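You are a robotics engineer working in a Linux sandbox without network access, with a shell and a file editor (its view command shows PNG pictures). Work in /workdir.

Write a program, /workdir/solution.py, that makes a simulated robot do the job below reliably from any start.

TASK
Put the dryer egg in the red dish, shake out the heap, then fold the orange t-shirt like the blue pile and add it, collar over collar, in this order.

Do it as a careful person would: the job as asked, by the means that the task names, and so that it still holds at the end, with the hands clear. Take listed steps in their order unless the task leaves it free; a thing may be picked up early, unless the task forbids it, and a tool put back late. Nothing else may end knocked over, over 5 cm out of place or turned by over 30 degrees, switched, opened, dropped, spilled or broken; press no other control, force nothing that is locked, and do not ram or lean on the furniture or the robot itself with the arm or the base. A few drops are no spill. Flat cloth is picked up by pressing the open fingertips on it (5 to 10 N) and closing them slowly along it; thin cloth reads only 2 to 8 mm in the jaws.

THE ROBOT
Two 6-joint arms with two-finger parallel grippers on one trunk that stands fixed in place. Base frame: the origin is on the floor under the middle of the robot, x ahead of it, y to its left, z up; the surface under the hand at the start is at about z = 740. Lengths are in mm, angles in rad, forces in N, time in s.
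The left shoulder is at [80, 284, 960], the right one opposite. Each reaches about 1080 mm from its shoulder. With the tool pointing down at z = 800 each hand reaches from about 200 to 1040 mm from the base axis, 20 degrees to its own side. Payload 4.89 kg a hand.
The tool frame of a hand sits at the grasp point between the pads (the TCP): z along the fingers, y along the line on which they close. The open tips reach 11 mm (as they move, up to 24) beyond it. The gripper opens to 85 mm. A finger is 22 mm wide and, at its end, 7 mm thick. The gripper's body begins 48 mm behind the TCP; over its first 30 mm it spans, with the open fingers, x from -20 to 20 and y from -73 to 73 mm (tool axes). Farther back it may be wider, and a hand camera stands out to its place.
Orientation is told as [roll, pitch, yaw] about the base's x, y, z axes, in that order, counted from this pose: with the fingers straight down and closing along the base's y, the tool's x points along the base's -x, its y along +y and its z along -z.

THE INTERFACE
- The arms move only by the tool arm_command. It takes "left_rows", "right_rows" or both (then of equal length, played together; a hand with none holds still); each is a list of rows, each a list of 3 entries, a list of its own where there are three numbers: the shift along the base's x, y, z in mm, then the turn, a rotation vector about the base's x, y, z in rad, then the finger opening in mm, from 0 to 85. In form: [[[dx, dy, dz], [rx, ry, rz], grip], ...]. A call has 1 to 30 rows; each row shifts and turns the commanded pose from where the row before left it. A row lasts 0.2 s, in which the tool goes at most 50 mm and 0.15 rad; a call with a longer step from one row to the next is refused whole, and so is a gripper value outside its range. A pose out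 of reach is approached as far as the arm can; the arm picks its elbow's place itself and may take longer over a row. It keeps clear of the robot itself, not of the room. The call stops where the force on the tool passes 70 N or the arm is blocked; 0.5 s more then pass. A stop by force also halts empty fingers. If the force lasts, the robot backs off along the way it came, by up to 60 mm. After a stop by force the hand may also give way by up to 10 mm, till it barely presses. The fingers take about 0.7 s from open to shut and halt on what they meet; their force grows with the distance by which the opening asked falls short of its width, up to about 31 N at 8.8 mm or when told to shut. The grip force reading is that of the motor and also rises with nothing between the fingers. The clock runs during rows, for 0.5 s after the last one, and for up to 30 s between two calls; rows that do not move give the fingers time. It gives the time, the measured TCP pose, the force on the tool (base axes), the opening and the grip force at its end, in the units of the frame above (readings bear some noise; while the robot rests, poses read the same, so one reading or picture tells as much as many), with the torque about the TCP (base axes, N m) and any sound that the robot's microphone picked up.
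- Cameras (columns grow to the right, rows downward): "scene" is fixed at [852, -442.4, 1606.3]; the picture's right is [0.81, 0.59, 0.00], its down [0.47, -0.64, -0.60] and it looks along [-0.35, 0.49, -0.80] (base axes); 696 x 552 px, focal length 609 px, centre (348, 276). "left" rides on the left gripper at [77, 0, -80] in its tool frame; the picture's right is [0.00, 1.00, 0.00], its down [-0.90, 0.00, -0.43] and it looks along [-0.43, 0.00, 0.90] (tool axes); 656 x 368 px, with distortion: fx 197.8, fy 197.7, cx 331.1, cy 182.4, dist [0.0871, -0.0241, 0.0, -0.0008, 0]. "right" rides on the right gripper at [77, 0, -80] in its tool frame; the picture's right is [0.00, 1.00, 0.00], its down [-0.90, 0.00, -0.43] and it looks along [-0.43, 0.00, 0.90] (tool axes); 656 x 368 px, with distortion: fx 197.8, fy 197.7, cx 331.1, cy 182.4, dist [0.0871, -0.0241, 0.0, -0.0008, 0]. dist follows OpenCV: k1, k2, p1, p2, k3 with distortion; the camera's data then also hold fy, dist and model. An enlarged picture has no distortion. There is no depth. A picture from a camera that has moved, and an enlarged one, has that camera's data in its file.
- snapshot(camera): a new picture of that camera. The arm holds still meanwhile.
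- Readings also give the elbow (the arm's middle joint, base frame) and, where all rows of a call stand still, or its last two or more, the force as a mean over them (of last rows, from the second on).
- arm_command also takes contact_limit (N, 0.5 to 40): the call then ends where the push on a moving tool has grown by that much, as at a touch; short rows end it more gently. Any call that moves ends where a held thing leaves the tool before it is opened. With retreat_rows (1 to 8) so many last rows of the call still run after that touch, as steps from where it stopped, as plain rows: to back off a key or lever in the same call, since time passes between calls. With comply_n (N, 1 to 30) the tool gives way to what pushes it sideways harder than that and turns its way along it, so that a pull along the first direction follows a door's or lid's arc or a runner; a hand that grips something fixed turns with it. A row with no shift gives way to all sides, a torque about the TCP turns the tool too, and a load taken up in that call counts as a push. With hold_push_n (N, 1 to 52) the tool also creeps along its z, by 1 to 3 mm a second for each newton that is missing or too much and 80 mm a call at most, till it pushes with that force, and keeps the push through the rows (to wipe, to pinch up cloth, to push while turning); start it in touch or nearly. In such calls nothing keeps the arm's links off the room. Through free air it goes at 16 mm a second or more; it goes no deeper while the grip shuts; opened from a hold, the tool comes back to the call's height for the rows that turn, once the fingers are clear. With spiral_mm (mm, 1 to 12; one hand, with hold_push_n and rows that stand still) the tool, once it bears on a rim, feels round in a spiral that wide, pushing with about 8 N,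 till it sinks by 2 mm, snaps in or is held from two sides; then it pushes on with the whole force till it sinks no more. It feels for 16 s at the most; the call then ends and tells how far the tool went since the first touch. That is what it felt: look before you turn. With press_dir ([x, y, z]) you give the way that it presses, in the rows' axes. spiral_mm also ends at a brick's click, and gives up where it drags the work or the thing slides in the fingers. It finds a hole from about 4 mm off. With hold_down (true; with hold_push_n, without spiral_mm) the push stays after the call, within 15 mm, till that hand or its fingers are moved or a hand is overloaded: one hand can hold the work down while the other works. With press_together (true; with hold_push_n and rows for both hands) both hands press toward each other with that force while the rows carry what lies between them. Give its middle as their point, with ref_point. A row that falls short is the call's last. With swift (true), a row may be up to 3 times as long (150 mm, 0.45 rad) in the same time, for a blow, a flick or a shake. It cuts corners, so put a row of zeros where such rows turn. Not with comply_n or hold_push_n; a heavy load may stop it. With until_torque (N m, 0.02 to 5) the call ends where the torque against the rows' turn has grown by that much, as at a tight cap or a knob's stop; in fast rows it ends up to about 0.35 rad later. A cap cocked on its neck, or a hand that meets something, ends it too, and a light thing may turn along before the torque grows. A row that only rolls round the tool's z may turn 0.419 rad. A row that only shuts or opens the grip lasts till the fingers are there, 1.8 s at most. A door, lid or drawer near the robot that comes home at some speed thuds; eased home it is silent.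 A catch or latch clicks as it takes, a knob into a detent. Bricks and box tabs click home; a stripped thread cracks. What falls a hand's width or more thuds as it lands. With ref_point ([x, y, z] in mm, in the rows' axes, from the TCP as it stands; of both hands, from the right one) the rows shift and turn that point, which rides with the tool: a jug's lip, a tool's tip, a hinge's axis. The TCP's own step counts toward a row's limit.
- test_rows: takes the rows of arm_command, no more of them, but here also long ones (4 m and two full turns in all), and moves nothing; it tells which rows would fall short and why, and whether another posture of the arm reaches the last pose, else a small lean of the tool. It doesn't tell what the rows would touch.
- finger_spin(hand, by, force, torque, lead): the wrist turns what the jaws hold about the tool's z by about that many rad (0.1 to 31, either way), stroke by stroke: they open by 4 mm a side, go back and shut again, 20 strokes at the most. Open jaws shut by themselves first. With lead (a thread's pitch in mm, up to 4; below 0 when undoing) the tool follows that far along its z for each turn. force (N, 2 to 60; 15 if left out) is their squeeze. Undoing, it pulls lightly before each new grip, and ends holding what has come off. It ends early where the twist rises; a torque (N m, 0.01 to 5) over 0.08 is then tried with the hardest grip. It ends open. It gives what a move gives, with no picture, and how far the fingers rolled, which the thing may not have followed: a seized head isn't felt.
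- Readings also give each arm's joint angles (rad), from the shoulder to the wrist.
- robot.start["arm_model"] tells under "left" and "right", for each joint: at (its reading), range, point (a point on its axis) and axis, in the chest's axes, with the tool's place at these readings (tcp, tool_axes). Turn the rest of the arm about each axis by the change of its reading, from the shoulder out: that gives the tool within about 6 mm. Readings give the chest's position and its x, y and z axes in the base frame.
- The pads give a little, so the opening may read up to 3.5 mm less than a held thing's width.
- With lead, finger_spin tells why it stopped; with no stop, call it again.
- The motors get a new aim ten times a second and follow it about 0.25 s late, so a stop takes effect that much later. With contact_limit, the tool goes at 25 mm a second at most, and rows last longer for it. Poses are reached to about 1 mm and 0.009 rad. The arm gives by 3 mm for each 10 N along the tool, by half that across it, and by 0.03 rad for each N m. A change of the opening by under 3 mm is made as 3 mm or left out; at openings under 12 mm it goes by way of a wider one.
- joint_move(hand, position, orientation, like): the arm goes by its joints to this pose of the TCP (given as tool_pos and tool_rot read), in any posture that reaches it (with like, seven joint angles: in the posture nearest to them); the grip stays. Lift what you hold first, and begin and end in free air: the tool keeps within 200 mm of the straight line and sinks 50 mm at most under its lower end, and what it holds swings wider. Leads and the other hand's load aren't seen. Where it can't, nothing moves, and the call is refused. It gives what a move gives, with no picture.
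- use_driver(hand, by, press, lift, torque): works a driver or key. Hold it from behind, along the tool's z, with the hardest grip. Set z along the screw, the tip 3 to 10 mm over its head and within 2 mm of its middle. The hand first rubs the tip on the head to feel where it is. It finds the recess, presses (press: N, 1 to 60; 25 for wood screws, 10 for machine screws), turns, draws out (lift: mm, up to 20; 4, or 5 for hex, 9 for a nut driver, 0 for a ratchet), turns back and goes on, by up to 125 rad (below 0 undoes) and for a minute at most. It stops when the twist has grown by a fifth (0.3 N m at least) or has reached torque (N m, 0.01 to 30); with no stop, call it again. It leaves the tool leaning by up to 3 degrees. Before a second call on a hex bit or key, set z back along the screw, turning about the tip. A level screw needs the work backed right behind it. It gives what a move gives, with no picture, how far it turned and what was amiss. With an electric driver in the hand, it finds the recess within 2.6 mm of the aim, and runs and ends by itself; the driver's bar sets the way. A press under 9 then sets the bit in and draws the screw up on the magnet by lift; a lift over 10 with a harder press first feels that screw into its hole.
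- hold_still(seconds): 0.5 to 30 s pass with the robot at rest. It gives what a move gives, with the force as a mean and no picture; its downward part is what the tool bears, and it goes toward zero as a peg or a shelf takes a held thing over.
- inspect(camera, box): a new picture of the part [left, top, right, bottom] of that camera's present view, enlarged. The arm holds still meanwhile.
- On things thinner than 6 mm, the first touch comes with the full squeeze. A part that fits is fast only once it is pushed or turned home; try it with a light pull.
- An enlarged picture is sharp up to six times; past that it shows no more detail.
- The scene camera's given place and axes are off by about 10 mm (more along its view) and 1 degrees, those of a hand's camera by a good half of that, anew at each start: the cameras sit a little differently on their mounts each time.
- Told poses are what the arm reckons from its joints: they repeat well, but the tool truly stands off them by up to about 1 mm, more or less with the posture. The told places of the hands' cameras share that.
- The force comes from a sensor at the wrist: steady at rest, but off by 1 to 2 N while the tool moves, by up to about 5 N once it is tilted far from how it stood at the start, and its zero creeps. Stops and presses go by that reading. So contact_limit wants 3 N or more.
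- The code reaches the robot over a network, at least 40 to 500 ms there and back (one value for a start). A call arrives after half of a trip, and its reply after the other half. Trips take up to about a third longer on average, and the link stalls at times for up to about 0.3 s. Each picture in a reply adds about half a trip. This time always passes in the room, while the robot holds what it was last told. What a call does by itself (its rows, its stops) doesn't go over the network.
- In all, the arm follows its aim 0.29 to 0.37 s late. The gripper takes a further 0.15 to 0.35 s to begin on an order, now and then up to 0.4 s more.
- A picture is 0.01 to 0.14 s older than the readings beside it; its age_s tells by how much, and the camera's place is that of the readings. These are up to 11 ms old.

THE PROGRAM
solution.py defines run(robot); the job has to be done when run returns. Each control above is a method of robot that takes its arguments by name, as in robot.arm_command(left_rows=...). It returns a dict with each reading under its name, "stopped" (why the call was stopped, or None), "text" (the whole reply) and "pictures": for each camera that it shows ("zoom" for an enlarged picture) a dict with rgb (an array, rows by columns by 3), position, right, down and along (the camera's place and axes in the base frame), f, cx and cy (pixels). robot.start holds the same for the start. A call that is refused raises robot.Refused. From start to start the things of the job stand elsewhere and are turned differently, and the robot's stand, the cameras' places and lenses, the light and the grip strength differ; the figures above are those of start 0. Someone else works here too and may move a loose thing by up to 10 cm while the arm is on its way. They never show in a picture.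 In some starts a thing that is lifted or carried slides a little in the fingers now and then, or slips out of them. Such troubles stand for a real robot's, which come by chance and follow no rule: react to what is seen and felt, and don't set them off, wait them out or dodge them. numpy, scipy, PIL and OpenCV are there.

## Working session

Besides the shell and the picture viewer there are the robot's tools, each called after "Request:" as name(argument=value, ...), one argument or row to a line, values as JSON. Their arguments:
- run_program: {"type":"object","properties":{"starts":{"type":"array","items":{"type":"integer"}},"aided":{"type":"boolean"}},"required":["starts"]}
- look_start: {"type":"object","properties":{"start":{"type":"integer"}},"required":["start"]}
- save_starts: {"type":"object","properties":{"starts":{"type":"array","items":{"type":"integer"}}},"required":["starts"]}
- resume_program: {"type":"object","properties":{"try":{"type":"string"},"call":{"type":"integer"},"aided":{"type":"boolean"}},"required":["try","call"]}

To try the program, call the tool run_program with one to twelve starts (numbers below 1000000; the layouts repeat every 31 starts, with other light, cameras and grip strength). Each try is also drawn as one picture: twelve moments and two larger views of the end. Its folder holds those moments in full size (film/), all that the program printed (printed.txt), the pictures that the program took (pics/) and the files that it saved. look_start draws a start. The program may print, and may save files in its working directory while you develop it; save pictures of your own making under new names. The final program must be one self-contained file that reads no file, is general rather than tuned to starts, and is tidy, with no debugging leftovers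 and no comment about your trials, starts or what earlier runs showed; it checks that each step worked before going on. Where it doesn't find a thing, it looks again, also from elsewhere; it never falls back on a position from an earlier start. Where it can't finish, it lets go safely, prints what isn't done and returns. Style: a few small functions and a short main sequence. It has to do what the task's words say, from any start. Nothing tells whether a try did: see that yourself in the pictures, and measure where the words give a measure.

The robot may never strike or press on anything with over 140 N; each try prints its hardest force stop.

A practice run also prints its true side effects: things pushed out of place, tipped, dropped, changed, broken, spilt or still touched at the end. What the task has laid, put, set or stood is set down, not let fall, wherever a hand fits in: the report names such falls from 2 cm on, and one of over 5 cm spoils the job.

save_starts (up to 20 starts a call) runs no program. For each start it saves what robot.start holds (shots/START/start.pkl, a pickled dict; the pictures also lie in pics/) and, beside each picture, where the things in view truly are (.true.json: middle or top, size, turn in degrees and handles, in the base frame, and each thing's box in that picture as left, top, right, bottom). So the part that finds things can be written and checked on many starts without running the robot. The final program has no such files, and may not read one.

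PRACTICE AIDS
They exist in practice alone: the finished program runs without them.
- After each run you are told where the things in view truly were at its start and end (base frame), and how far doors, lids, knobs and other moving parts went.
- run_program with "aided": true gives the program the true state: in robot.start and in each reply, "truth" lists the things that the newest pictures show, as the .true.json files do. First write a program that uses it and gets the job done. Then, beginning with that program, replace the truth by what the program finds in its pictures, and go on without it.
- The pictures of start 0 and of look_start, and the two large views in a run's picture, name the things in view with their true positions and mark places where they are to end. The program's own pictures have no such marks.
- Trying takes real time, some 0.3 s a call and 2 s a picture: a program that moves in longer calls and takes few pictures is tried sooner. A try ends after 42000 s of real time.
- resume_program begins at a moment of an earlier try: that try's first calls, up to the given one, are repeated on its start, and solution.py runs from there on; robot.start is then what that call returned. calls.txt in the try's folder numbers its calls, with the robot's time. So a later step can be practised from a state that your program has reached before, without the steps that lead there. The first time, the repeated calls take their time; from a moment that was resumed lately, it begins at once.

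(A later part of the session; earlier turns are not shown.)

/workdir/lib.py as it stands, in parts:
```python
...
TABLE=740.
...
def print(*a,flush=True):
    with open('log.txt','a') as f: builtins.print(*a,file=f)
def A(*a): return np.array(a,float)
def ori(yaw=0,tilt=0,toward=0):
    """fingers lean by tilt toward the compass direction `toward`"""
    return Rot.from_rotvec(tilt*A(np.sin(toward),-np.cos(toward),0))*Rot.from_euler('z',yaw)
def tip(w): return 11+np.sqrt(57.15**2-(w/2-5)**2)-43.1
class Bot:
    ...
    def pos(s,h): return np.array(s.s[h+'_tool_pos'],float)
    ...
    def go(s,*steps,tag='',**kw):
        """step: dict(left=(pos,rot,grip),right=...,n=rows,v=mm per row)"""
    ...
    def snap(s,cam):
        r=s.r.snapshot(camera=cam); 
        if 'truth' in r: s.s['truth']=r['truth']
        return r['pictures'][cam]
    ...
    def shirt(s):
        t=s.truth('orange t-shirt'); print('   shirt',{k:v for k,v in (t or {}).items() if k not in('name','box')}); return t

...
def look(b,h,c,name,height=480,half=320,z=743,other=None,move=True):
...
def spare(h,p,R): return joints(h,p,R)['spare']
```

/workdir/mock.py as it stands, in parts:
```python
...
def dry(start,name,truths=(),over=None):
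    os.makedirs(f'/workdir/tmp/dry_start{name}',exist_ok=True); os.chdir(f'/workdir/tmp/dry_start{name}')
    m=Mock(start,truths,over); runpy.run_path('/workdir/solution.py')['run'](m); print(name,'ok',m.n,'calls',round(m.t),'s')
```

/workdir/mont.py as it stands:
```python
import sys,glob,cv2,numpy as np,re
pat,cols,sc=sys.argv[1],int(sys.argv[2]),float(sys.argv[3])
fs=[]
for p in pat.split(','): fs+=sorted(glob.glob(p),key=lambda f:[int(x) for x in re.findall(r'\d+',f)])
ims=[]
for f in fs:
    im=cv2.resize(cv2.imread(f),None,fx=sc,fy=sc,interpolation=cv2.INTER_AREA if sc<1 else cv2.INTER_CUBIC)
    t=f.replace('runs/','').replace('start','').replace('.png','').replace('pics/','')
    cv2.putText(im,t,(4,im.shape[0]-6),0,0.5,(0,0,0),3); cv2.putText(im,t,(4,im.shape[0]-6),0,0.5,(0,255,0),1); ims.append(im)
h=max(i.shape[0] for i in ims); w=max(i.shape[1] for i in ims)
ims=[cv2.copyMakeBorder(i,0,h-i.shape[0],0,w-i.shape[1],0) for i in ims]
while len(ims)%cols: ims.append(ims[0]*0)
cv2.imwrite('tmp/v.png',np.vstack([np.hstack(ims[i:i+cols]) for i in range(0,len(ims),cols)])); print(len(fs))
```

View /workdir/tmp/v.png

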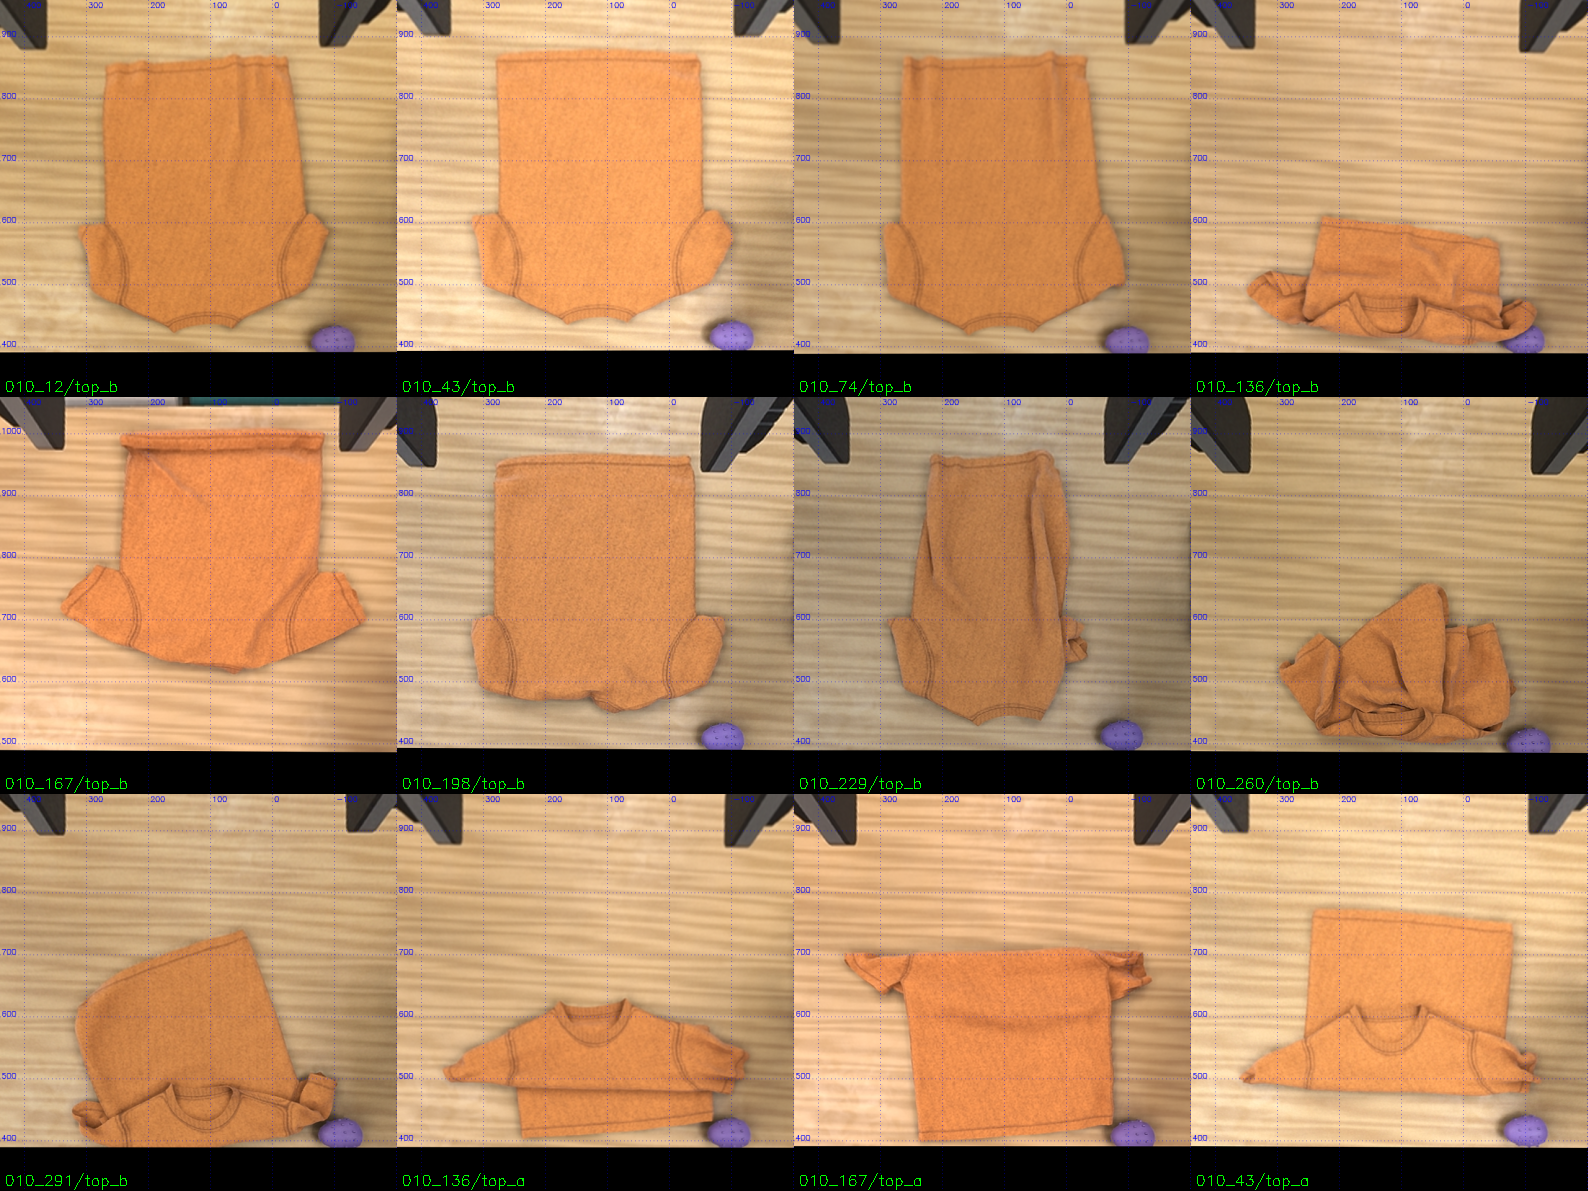

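```bash
cd /workdir; cat >> lib.py <<'EOF'

Z=lambda v:A(0,0,v)
H=np.pi/2
def unit(v): return np.asarray(v,float)/np.linalg.norm(v)
def grip_rot(h,p,across,roll=0,margin=20):
    """fingers closing along `across`, leaning about that line as little as reach needs"""
    sg=1 if h=='left' else -1
    yaw=np.arctan2(across[1],across[0])-H
    mid=-sg*0.6
    yaw=(yaw-mid+H)%np.pi+mid-H
    ax=A(-np.sin(yaw),np.cos(yaw),0)
    best=None
    for t in np.arange(0,0.91,0.05):
        for s in(1,-1):
            R=Rot.from_rotvec(roll*np.cross(A(*across[:2],0),A(0,0,1)))*Rot.from_rotvec(s*t*ax)*Rot.from_euler('z',yaw)
            v=spare(h,p,R)
            if v>margin: return R
            if best is None or v>best[0]: best=(v,R)
    return best[1]
def on_table(p,R,w,up=0):
    """TCP for which the lowest fingertip corner is `up` above the table at p"""
    zt=R.apply([0,0,-1.]); xt=R.apply([1,0,0.]); yt=R.apply([0,1,0.])
    low=zt*tip(w)-np.sign(xt[2])*xt*11*(abs(xt[2])>0.02)
    return A(p[0],p[1],TABLE+up)-low+Z(abs(yt[2])*(w/2+7))
EOF
cat > solution.py <<'EOF'
import sys,os; sys.path.insert(0,'/workdir')
from lib import *
from lib import print
def run(robot):
    V=(int(os.getcwd().split('start')[-1])-12)//31
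    print('variant',V)
    b=Bot(robot)
    def pinch(W,above=60,**tg):
        b.go({h:(on_table(p,R,W,above),R,W) for h,(p,R) in tg.items()},{h:(on_table(p,R,W,12),) for h,(p,R) in tg.items()},{h:(on_table(p,R,W),) for h,(p,R) in tg.items()},tag='down')
        b.go({h:(on_table(p,R,0,-0.5),None,0) for h,(p,R) in tg.items()},tag='close')
    def release(hands=('left','right'),W=45):
        b.go({h:(None,None,W) for h in hands},{h:(b.pos(h)+Z(70),) for h in hands},tag='release')
    def view(n,c=(640,120)):
        look(b,'left',c,n,other=dict(right=(A(500,-300,1000),ori(),85))); return b.shirt()
    sh=b.shirt(); SB,SA=np.array(sh['own_corners'][2:])
    u=(SA-SB)[:2]; ang=np.arctan2(u[1],u[0]); u=A(*u,0)/np.linalg.norm(u)
    a=A(*SA[:2],0)+A(-12,-12,0); bb=A(*SB[:2],0)+A(8,0,0)
    b.go(dict(right=(A(560,100,1000),ori(ang),40)))
    pinch(40,140,left=(a,ori(ang-np.pi)),right=(bb,ori(ang)))
    y=120
    def both(x,z,hw,t=0,yl=-H,yr=H,**k): return dict(left=(A(x,y+hw,z),ori(yl,t)),right=(A(x,y-hw,z),ori(yr,t)),**k)
    b.go(dict(left=(a+u*40+Z(900),),right=(bb-u*40+Z(900),)),both(560,1120,222),tag='lift')
    b.go(both(560,1120,290,v=10),contact_limit=3,tag='stretch')
    hw=(b.pos('left')[1]-b.pos('right')[1])/2
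    b.go(both(800,1060,hw),both(780,1010,hw),both(590,830,hw),both(550,790,hw),both(520,767,hw-8,n=2),tag='lay'); release(); sh=view('a')
    L,R=np.array(sh['own_corners'][:2]); L,R=(L,R) if L[1]>R[1] else (R,L)
    pinch(44,left=(L+A(-4,-15,0),ori(-H)),right=(R+A(-4,15,0),ori(H))); k=np.linalg.norm(L-R)/2-15
    xf=510; y=(L[1]+R[1])/2
    rad,top,swift={0:(275,110,0),1:(300,110,0),2:(330,100,0),3:(275,135,0),4:(290,120,1),5:(310,125,0)}[V]
    arc=lambda d,r=rad:both(xf+r*np.cos(np.radians(d)),765+r*np.sin(np.radians(d)),k)
    b.go(arc(25,275),arc(55,275),arc(85,(275+rad)/2),arc(top),dict(n=1),swift=bool(swift),tag='tip'); b.snap('scene'); b.shirt()
    b.go(arc(85),arc(55,300),arc(30,315),both(xf+315,790,k),both(xf+335,765,k,n=2),tag='back')
    release(); sh=view('b')
    def frame(sh):
        L,R=np.array(sh['own_corners'][:2]); o=(L+R)/2; v=unit((np.array(sh['neck'])-o)*A(1,1,0)); o=o*A(1,1,0)-5*v
        return o,A(v[1],-v[0],0),v
    o,U,Vv=frame(sh)
    S=np.array(sh['own_corners'][2:])*A(1,1,0)
    def fold(h,sg,ue,vv,W=36,ins=8,up=4):
        P=lambda uu:o+U*sg*uu+Vv*vv
        R=grip_rot(h,P(ue)+Z(760),U); pinch(W,**{h:(P(ue-ins),R)})
        d=ue-20-95
        R2=grip_rot(h,P(95-d)+Z(790),U)
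        b.go({h:(on_table(P(95+d*0.7),R,0,d*0.6),)},{h:(on_table(P(95),R2,0,d*0.8),R2)},{h:(on_table(P(95-d*0.7),R2,0,d*0.5+up),)},{h:(on_table(P(95-d+5),R2,0,up),),'n':2},tag='fold')
        release((h,),30)
    for h,sg in(('left',1),('right',-1)):
        s=max(S,key=lambda p:(p-o)@U*sg); us=(s-o)@U*sg; vs=(s-o)@Vv
        ue,vv=(us+8,vs-8) if us>205 else (198,320)
        print('sleeve',h,us,vs)
        if h=='right': b.go(dict(left=(A(600,450,950),ori(),85)))
        jobs=[(ue,vv),(161,25)]
        for j in (jobs if V%2==0 else jobs[::-1]): fold(h,sg,*j); b.snap('scene')
        if h=='left': view('c')
    view('d')
EOF
python3 - <<'EOF'
from mock import *
a=dict(own_corners=[[800,243,748],[770,-73,749],[532,-112,755],[501,349,746]],neck=[631,125,746])
c=dict(own_corners=[[850,243,748],[850,-73,749],[532,-132,755],[521,329,746]],neck=[431,90,746])
for V in range(6): dry(12,12+31*V,[a,c])
EOF
```

```text
12 ok 33 calls 74 s
43 ok 33 calls 74 s
74 ok 33 calls 73 s
105 ok 33 calls 75 s
136 ok 33 calls 72 s
167 ok 33 calls 75 s
```

Request:
run_program(
  starts=[12,43,74,105,136,167],
  aided=true,
)

```text
start 12: the program ran to its end; ended at 93 s after 42 calls; force stops 0; side effects: none; picture: runs/011_start12/film.png
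truly, at the start (base frame, mm): dryer egg middle [414.0, -89.0, 761.0], turned 178.0 degrees; egg dish top [431.0, -332.0, 745.0], turned -74.0 degrees; orange t-shirt middle [550.0, 349.0, 770.0], its own corners (two of the hem, then the upper outer ends) [[516.0, 344.0, 748.0], [540.0, 332.0, 741.0], [591.0, 254.0, 741.0], [541.0, 452.0, 742.0]], the middle of its top edge [596.0, 358.0, 742.0], 21% lying open; folded blue t-shirt middle [668.0, -313.0, 771.0], turned -91.0 degrees; folded blue t-shirt middle [666.0, -312.0, 750.0], turned -94.0 degrees; red dish middle [431.0, -332.0, 755.0], turned -74.0 degrees
truly, at the end (base frame, mm): dryer egg middle [414.0, -89.0, 761.0], turned 178.0 degrees; egg dish top [431.0, -332.0, 745.0], turned -74.0 degrees; orange t-shirt middle [643.0, 83.0, 749.0], its own corners (two of the hem, then the upper outer ends) [[828.0, 140.0, 755.0], [851.0, -33.0, 760.0], [551.0, 103.0, 769.0], [532.0, 56.0, 757.0]], the middle of its top edge [457.0, 70.0, 746.0], 53% lying open; red dish middle [431.0, -332.0, 755.0], turned -74.0 degrees; folded blue t-shirt middle [668.0, -313.0, 771.0], turned -91.0 degrees; folded blue t-shirt middle [666.0, -312.0, 750.0], turned -94.0 degrees

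start 43: the program ran to its end; ended at 89 s after 42 calls; force stops 0; side effects: none; picture: runs/011_start43/film.png
truly, at the start (base frame, mm): dryer egg middle [414.0, -89.0, 761.0], turned 178.0 degrees; egg dish top [431.0, -332.0, 745.0], turned -74.0 degrees; orange t-shirt middle [550.0, 349.0, 770.0], its own corners (two of the hem, then the upper outer ends) [[516.0, 344.0, 748.0], [540.0, 332.0, 741.0], [591.0, 254.0, 741.0], [541.0, 452.0, 742.0]], the middle of its top edge [596.0, 358.0, 742.0], 21% lying open; folded blue t-shirt middle [668.0, -313.0, 771.0], turned -91.0 degrees; folded blue t-shirt middle [666.0, -312.0, 750.0], turned -94.0 degrees; red dish middle [431.0, -332.0, 755.0], turned -74.0 degrees
truly, at the end (base frame, mm): dryer egg middle [414.0, -89.0, 761.0], turned 178.0 degrees; egg dish top [431.0, -332.0, 745.0], turned -74.0 degrees; orange t-shirt middle [660.0, 65.0, 749.0], its own corners (two of the hem, then the upper outer ends) [[877.0, 177.0, 752.0], [856.0, 41.0, 756.0], [570.0, -139.0, 747.0], [541.0, 65.0, 768.0]], the middle of its top edge [532.0, 79.0, 748.0], 61% lying open; red dish middle [431.0, -332.0, 755.0], turned -74.0 degrees; folded blue t-shirt middle [668.0, -313.0, 771.0], turned -91.0 degrees; folded blue t-shirt middle [666.0, -312.0, 750.0], turned -94.0 degrees

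start 74: the program ran to its end; ended at 94 s after 42 calls; force stops 0; side effects: none; picture: runs/011_start74/film.png
truly, at the start (base frame, mm): dryer egg middle [414.0, -89.0, 761.0], turned 178.0 degrees; egg dish top [431.0, -332.0, 745.0], turned -74.0 degrees; orange t-shirt middle [550.0, 349.0, 770.0], its own corners (two of the hem, then the upper outer ends) [[516.0, 344.0, 748.0], [540.0, 332.0, 741.0], [591.0, 254.0, 741.0], [541.0, 452.0, 742.0]], the middle of its top edge [596.0, 358.0, 742.0], 21% lying open; folded blue t-shirt middle [668.0, -313.0, 771.0], turned -91.0 degrees; folded blue t-shirt middle [666.0, -312.0, 750.0], turned -94.0 degrees; red dish middle [431.0, -332.0, 755.0], turned -74.0 degrees
truly, at the end (base frame, mm): dryer egg middle [414.0, -89.0, 761.0], turned 178.0 degrees; egg dish top [431.0, -332.0, 745.0], turned -74.0 degrees; orange t-shirt middle [643.0, 91.0, 748.0], its own corners (two of the hem, then the upper outer ends) [[873.0, 164.0, 750.0], [813.0, -71.0, 751.0], [529.0, 122.0, 765.0], [516.0, 95.0, 752.0]], the middle of its top edge [483.0, 116.0, 742.0], 57% lying open; red dish middle [431.0, -332.0, 755.0], turned -74.0 degrees; folded blue t-shirt middle [668.0, -313.0, 771.0], turned -91.0 degrees; folded blue t-shirt middle [666.0, -312.0, 750.0], turned -94.0 degrees

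start 105: the program ran to its end; ended at 92 s after 42 calls; force stops 0; side effects: none; picture: runs/011_start105/film.png
truly, at the start (base frame, mm): dryer egg middle [414.0, -89.0, 761.0], turned 178.0 degrees; egg dish top [432.0, -332.0, 745.0], turned -74.0 degrees; orange t-shirt middle [549.0, 349.0, 770.0], its own corners (two of the hem, then the upper outer ends) [[516.0, 344.0, 748.0], [540.0, 333.0, 741.0], [591.0, 254.0, 741.0], [541.0, 453.0, 742.0]], the middle of its top edge [596.0, 358.0, 742.0], 21% lying open; folded blue t-shirt middle [668.0, -313.0, 771.0], turned -91.0 degrees; red dish middle [432.0, -332.0, 755.0], turned -74.0 degrees; folded blue t-shirt middle [666.0, -312.0, 750.0], turned -94.0 degrees
truly, at the end (base frame, mm): dryer egg middle [414.0, -89.0, 761.0], turned 178.0 degrees; egg dish top [432.0, -332.0, 745.0], turned -74.0 degrees; orange t-shirt middle [664.0, 102.0, 747.0], its own corners (two of the hem, then the upper outer ends) [[856.0, 154.0, 765.0], [870.0, 27.0, 758.0], [578.0, 103.0, 752.0], [567.0, 329.0, 748.0]], the middle of its top edge [483.0, 93.0, 743.0], 69% lying open; red dish middle [432.0, -332.0, 755.0], turned -74.0 degrees; folded blue t-shirt middle [668.0, -313.0, 771.0], turned -91.0 degrees; folded blue t-shirt middle [666.0, -312.0, 750.0], turned -94.0 degrees

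start 136: the program ran to its end; ended at 93 s after 42 calls; force stops 0; side effects: none; picture: runs/011_start136/film.png
truly, at the start (base frame, mm): dryer egg middle [414.0, -89.0, 761.0], turned 178.0 degrees; egg dish top [431.0, -332.0, 745.0], turned -74.0 degrees; orange t-shirt middle [550.0, 349.0, 770.0], its own corners (two of the hem, then the upper outer ends) [[516.0, 344.0, 748.0], [540.0, 332.0, 741.0], [591.0, 254.0, 741.0], [541.0, 452.0, 742.0]], the middle of its top edge [596.0, 358.0, 742.0], 21% lying open; folded blue t-shirt middle [668.0, -313.0, 771.0], turned -91.0 degrees; folded blue t-shirt middle [666.0, -312.0, 750.0], turned -94.0 degrees; red dish middle [431.0, -332.0, 755.0], turned -74.0 degrees
truly, at the end (base frame, mm): dryer egg middle [414.0, -89.0, 761.0], turned 178.0 degrees; egg dish top [431.0, -332.0, 745.0], turned -74.0 degrees; orange t-shirt middle [665.0, 74.0, 751.0], its own corners (two of the hem, then the upper outer ends) [[851.0, 159.0, 749.0], [849.0, 39.0, 764.0], [539.0, 80.0, 755.0], [552.0, 55.0, 746.0]], the middle of its top edge [508.0, 40.0, 745.0], 49% lying open; red dish middle [431.0, -332.0, 755.0], turned -74.0 degrees; folded blue t-shirt middle [668.0, -313.0, 771.0], turned -91.0 degrees; folded blue t-shirt middle [666.0, -312.0, 750.0], turned -94.0 degrees

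start 167: the program ran to its end; ended at 86 s after 42 calls; force stops 0; side effects: none; picture: runs/011_start167/film.png
truly, at the start (base frame, mm): dryer egg middle [414.0, -89.0, 761.0], turned 178.0 degrees; egg dish top [431.0, -332.0, 745.0], turned -74.0 degrees; orange t-shirt middle [550.0, 349.0, 770.0], its own corners (two of the hem, then the upper outer ends) [[516.0, 344.0, 748.0], [540.0, 332.0, 741.0], [591.0, 254.0, 741.0], [541.0, 452.0, 742.0]], the middle of its top edge [596.0, 358.0, 742.0], 21% lying open; folded blue t-shirt middle [668.0, -313.0, 771.0], turned -91.0 degrees; red dish middle [431.0, -332.0, 755.0], turned -74.0 degrees; folded blue t-shirt middle [666.0, -312.0, 750.0], turned -94.0 degrees
truly, at the end (base frame, mm): dryer egg middle [414.0, -89.0, 761.0], turned 178.0 degrees; egg dish top [431.0, -332.0, 745.0], turned -74.0 degrees; orange t-shirt middle [636.0, 405.0, 762.0], its own corners (two of the hem, then the upper outer ends) [[652.0, 458.0, 747.0], [578.0, 386.0, 741.0], [690.0, 362.0, 741.0], [514.0, 426.0, 753.0]], the middle of its top edge [688.0, 467.0, 783.0], 23% lying open; red dish middle [431.0, -332.0, 755.0], turned -74.0 degrees; folded blue t-shirt middle [668.0, -313.0, 771.0], turned -91.0 degrees; folded blue t-shirt middle [666.0, -312.0, 750.0], turned -94.0 degrees
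SHORT down
SHORT close
SHORT tip
SHORT back
SHORT release
SHORT down
SHORT close
SHORT fold
SHORT down
SHORT close
SHORT fold
SHORT release
```

```bash
cd /workdir; python3 mont.py 'runs/011_*/top_b.png,runs/011_*/top_c.png,runs/011_*/top_d.png' 6 0.5
```

```text
18
```

View /workdir/tmp/v.png

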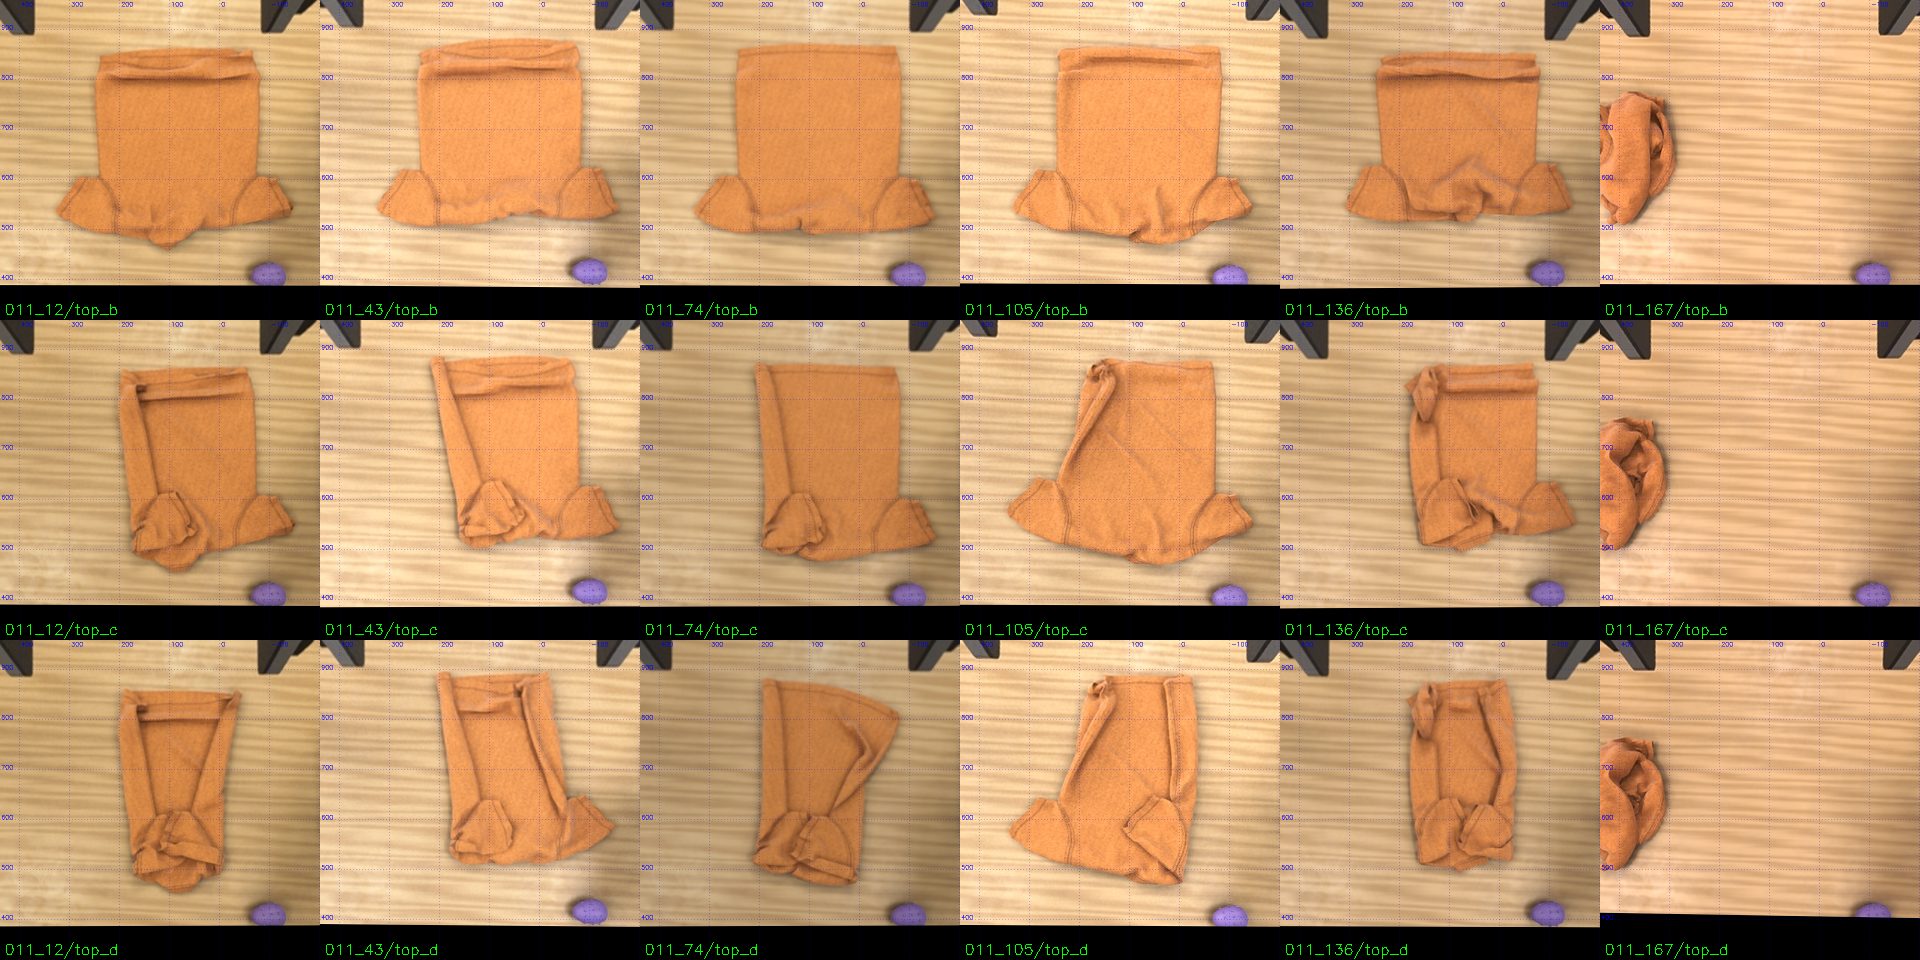

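```bash
cd /workdir; ls; ls runs; cat lib.py; cat mock.py; cat mont.py
```

```text
__pycache__
lib.py
mock.py
mont.py
pics
runs
shots
solution.py
start0
tmp
002_start1
004_start0
005_start12
005_start13
005_start17
006_start12
007_start12
008_start12
009_start105
009_start12
009_start136
009_start167
009_start198
009_start229
009_start260
009_start291
009_start322
009_start353
009_start43
009_start74
010_start12
010_start136
010_start167
010_start198
010_start229
010_start260
010_start291
010_start43
010_start74
011_start105
011_start12
011_start136
011_start167
011_start43
011_start74
import numpy as np, time, cv2, json
from scipy.spatial.transform import Rotation as Rot
np.set_printoptions(precision=1,suppress=True,linewidth=200)
TABLE=740.
import builtins
def print(*a,flush=True):
    with open('log.txt','a') as f: builtins.print(*a,file=f)
def A(*a): return np.array(a,float)
def ori(yaw=0,tilt=0,toward=0):
    """fingers lean by tilt toward the compass direction `toward`"""
    return Rot.from_rotvec(tilt*A(np.sin(toward),-np.cos(toward),0))*Rot.from_euler('z',yaw)
def tip(w): return 11+np.sqrt(57.15**2-(w/2-5)**2)-43.1
class Bot:
    def __init__(s,robot):
        s.r=robot; s.s=dict(robot.start); s.t0=time.time()
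        s.g={h:(85 if s.s[h+'_gripper_width']>80 else 0 if s.s[h+'_finger_force']>5 else s.s[h+'_gripper_width']) for h in('left','right')}
    def pos(s,h): return np.array(s.s[h+'_tool_pos'],float)
    def rot(s,h): return Rot.from_euler('xyz',s.s[h+'_tool_rot'])
    def log(s,tag,r):
        s.s.update(r)
        notes=[l for l in r['text'].split('\n') if not l.startswith(('left_','right_','clock','chest')) and 'joints allow' not in l and l!=r['stopped']]
        print(f"[{r.get('clock')} s | {time.time()-s.t0:.0f}] {tag}",*[f"{h[0].upper()} {s.pos(h)} w{r[h+'_gripper_width']} F{np.array(r[h+'_force'])}" for h in('left','right')],r['stopped'] or '',*notes,flush=True)
    def go(s,*steps,tag='',**kw):
        """step: dict(left=(pos,rot,grip),right=...,n=rows,v=mm per row)"""
        hands=[h for h in('left','right') if any(h in st for st in steps)]
        cur={h:(s.pos(h),s.rot(h),s.g[h]) for h in hands}
        rows={h:[] for h in hands}
        k=3 if kw.get('swift') else 1
        for st in steps:
            tg={}
            n=st.get('n',1)
            for h in hands:
                t=tuple(st.get(h,()))+(None,)*3
                tg[h]=tuple(c if a is None else a for a,c in zip(t,cur[h]))
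                n=max(n,int(np.ceil(np.linalg.norm(tg[h][0]-cur[h][0])/st.get('v',49*k))),int(np.ceil((tg[h][1]*cur[h][1].inv()).magnitude()/(0.147*k))))
            for h in hands:
                dp=(np.array(tg[h][0],float)-cur[h][0])/n; dr=(tg[h][1]*cur[h][1].inv()).as_rotvec()/n
                for i in range(n):
                    g=cur[h][2]+(tg[h][2]-cur[h][2])*(i+1)/n if st.get('ramp') else tg[h][2]
                    rows[h].append([dp.tolist(),dr.tolist(),float(np.clip(g,0,85))])
                cur[h]=(np.array(tg[h][0],float),tg[h][1],tg[h][2])
        N=len(rows[hands[0]])
        for i in range(0,N,30):
            r=s.r.arm_command(**{h+'_rows':rows[h][i:i+30] for h in hands},**kw)
            s.log(tag,r)
            if 'out of reach' in r['text'] or 'short by' in r['text']:
                builtins.print('SHORT',tag)
            if r['stopped']: break
        for h in hands: s.g[h]=cur[h][2]
        return r
    def snap(s,cam):
        r=s.r.snapshot(camera=cam); 
        if 'truth' in r: s.s['truth']=r['truth']
        return r['pictures'][cam]
    def truth(s,name=None):
        T={}
        for t in s.s['truth']: T.setdefault(t['name'],t)
        return T if name is None else T.get(name)
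    def shirt(s):
        t=s.truth('orange t-shirt'); print('   shirt',{k:v for k,v in (t or {}).items() if k not in('name','box')}); return t

def project(pic,P):
    d=np.asarray(P,float)-pic['position']
    z=d@np.asarray(pic['along']); z=np.where(z>1,z,np.nan)
    x=d@np.asarray(pic['right'])/z; y=d@np.asarray(pic['down'])/z
    if pic.get('dist') is not None:
        k1,k2,p1,p2,k3=pic['dist']; r2=x*x+y*y; r2=np.where(r2<3.2,r2,np.nan)
        k=1+k1*r2+k2*r2**2+k3*r2**3
        x,y=x*k+2*p1*x*y+p2*(r2+2*x*x),y*k+p1*(r2+2*y*y)+2*p2*x*y
    return np.stack([pic['cx']+pic['f']*x,pic['cy']+pic.get('fy',pic['f'])*y],-1)
def topview(pic,c,half=350,z=743,res=1.):
    """picture as the robot sees the table: up = +x, left = +y"""
    g=np.arange(half,-half,-res)
    X,Y=np.meshgrid(c[0]+g,c[1]+g,indexing='ij')
    uv=np.nan_to_num(project(pic,np.stack([X,Y,0*X+z],-1)),nan=-9).astype(np.float32)
    return cv2.remap(pic['rgb'],uv[...,0],uv[...,1],cv2.INTER_CUBIC)
def grid(im,c,half,res=1.):
    im=im.copy()
    for k in (0,1):
        for v in range(int(np.ceil((c[k]-half)/100))*100,int(c[k]+half),100):
            p=int((c[k]+half-v)/res)
            if k==0: im[p-1,::6]=(0,0,255); cv2.putText(im,str(v),(2,p-2),0,0.4,(0,0,255),1)
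            else: im[::6,p-1]=(0,0,255); cv2.putText(im,str(v),(p+2,12),0,0.4,(0,0,255),1)
    return im
def look(b,h,c,name,height=480,half=320,z=743,other=None,move=True):
    if move:
        st={h:(A(c[0]-40,c[1],TABLE+height-80),ori(),85)}
        if other: st.update(other)
        b.go(st,tag='look '+name)
    p=b.r.inspect(camera=h,box=[150,0,510,260]); b.s['truth']=p.get('truth',b.s.get('truth')); p=p['pictures']['zoom']
    cv2.imwrite(f'top_{name}.png',grid(topview(p,c,half,z),c,half)[...,::-1])
    return p

def joints(h,p,R):
    """shoulder, elbow, wrist1, wrist, tcp and the spare reach"""
    sg=1 if h=='left' else -1
    zt=R.apply([0,0,-1.]); W=np.asarray(p,float)-242*zt
    B=A(60,420*sg,960); d=(W-B)[:2]; D=np.linalg.norm(d)
    az=np.arctan2(d[1],d[0])+sg*np.arcsin(min(1,134/D))
    e=A(np.cos(az),np.sin(az),0); n=A(-e[1],e[0],0)
    a=np.cross(zt,n); a/=np.linalg.norm(a)
    W1=W-100*a+sg*127*n
    r,z=(W1-B)@e,W1[2]-960; L=np.hypot(r,z)
    el=np.arctan2(z,r)+np.arccos(np.clip((L*L+425**2-392**2)/(2*425*L),-1,1))
    E=B+425*(np.cos(el)*e+A(0,0,np.sin(el)))-sg*7*n
    return dict(E=E,W1=W1,W2=W-100*a,W=W,n=n*sg,B=B,spare=817-L)
def spare(h,p,R): return joints(h,p,R)['spare']

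Z=lambda v:A(0,0,v)
H=np.pi/2
def unit(v): return np.asarray(v,float)/np.linalg.norm(v)
def grip_rot(h,p,across,roll=0,margin=20):
    """fingers closing along `across`, leaning about that line as little as reach needs"""
    sg=1 if h=='left' else -1
    yaw=np.arctan2(across[1],across[0])-H
    mid=-sg*0.6
    yaw=(yaw-mid+H)%np.pi+mid-H
    ax=A(-np.sin(yaw),np.cos(yaw),0)
    best=None
    for t in np.arange(0,0.91,0.05):
        for s in(1,-1):
            R=Rot.from_rotvec(roll*np.cross(A(*across[:2],0),A(0,0,1)))*Rot.from_rotvec(s*t*ax)*Rot.from_euler('z',yaw)
            v=spare(h,p,R)
            if v>margin: return R
            if best is None or v>best[0]: best=(v,R)
    return best[1]
def on_table(p,R,w,up=0):
    """TCP for which the lowest fingertip corner is `up` above the table at p"""
    zt=R.apply([0,0,-1.]); xt=R.apply([1,0,0.]); yt=R.apply([0,1,0.])
    low=zt*tip(w)-np.sign(xt[2])*xt*11*(abs(xt[2])>0.02)
    return A(p[0],p[1],TABLE+up)-low+Z(abs(yt[2])*(w/2+7))
"""Kinematic stand-in: checks row limits and reach, nothing else."""
import numpy as np, pickle, json, os, sys, runpy, copy
sys.path.insert(0,'/workdir')
from lib import joints, Rot
class Mock:
    class Refused(Exception): pass
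    def __init__(s,start,truths=(),over=None):
        s.start=pickle.load(open(f'/workdir/shots/{start}/start.pkl','rb'))
        s.start.update(over or {})
        T=[]
        for c in('scene','left','right'): T+=json.load(open(f'/workdir/shots/{start}/pics/000_{c}.true.json'))['things']
        s.start['truth']=T; s.s=copy.deepcopy(s.start); s.truths=list(truths); s.n=0; s.t=0
    def reply(s,**k):
        r={a:b for a,b in s.s.items() if a not in('pictures','arm_model')}; r.update(text='',stopped=None,pictures={},clock=round(s.t,1)); r.update(k); return r
    def arm_command(s,swift=False,contact_limit=None,**kw):
        s.n+=1; k=3 if swift else 1
        rows={h:kw[h+'_rows'] for h in('left','right') if h+'_rows' in kw}
        N=len(next(iter(rows.values()))); assert 1<=N<=30
        if contact_limit: N=min(N,2)
        worst={h:999 for h in rows}; near=999
        for i in range(N):
            for h in rows:
                d,w,g=rows[h][i]; assert np.linalg.norm(d)<=50*k and np.linalg.norm(w)<=0.15*k and 0<=g<=85,(d,w,g)
                p=np.array(s.s[h+'_tool_pos'])+d; R=Rot.from_rotvec(w)*Rot.from_euler('xyz',s.s[h+'_tool_rot'])
                s.s[h+'_tool_pos']=p.tolist(); s.s[h+'_tool_rot']=R.as_euler('xyz').tolist(); s.s[h+'_gripper_width']=max(g,3.5)
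                worst[h]=min(worst[h],joints(h,p,R)['spare'])
        for h,v in worst.items():
            if v<3: print(f'   call {s.n}: {h} spare {v:.0f} ends at',np.round(s.s[h+'_tool_pos']))
        s.t+=N*0.2+0.8
        return s.reply()
    def snapshot(s,camera): return s.reply(pictures={camera:s.start['pictures'][camera]})
    def inspect(s,camera,box):
        if s.truths: s.s['truth']=[dict(s.truths.pop(0),name='orange t-shirt')]+s.s['truth']
        return s.reply(pictures={'zoom':s.start['pictures'][camera]})
    def hold_still(s,seconds): return s.reply()
def dry(start,name,truths=(),over=None):
    os.makedirs(f'/workdir/tmp/dry_start{name}',exist_ok=True); os.chdir(f'/workdir/tmp/dry_start{name}')
    m=Mock(start,truths,over); runpy.run_path('/workdir/solution.py')['run'](m); print(name,'ok',m.n,'calls',round(m.t),'s')
import sys,glob,cv2,numpy as np,re
pat,cols,sc=sys.argv[1],int(sys.argv[2]),float(sys.argv[3])
fs=[]
for p in pat.split(','): fs+=sorted(glob.glob(p),key=lambda f:[int(x) for x in re.findall(r'\d+',f)])
ims=[]
for f in fs:
    im=cv2.resize(cv2.imread(f),None,fx=sc,fy=sc,interpolation=cv2.INTER_AREA if sc<1 else cv2.INTER_CUBIC)
    t=f.replace('runs/','').replace('start','').replace('.png','').replace('pics/','')
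    cv2.putText(im,t,(4,im.shape[0]-6),0,0.5,(0,0,0),3); cv2.putText(im,t,(4,im.shape[0]-6),0,0.5,(0,255,0),1); ims.append(im)
h=max(i.shape[0] for i in ims); w=max(i.shape[1] for i in ims)
ims=[cv2.copyMakeBorder(i,0,h-i.shape[0],0,w-i.shape[1],0) for i in ims]
while len(ims)%cols: ims.append(ims[0]*0)
cv2.imwrite('tmp/v.png',np.vstack([np.hstack(ims[i:i+cols]) for i in range(0,len(ims),cols)])); print(len(fs))
```

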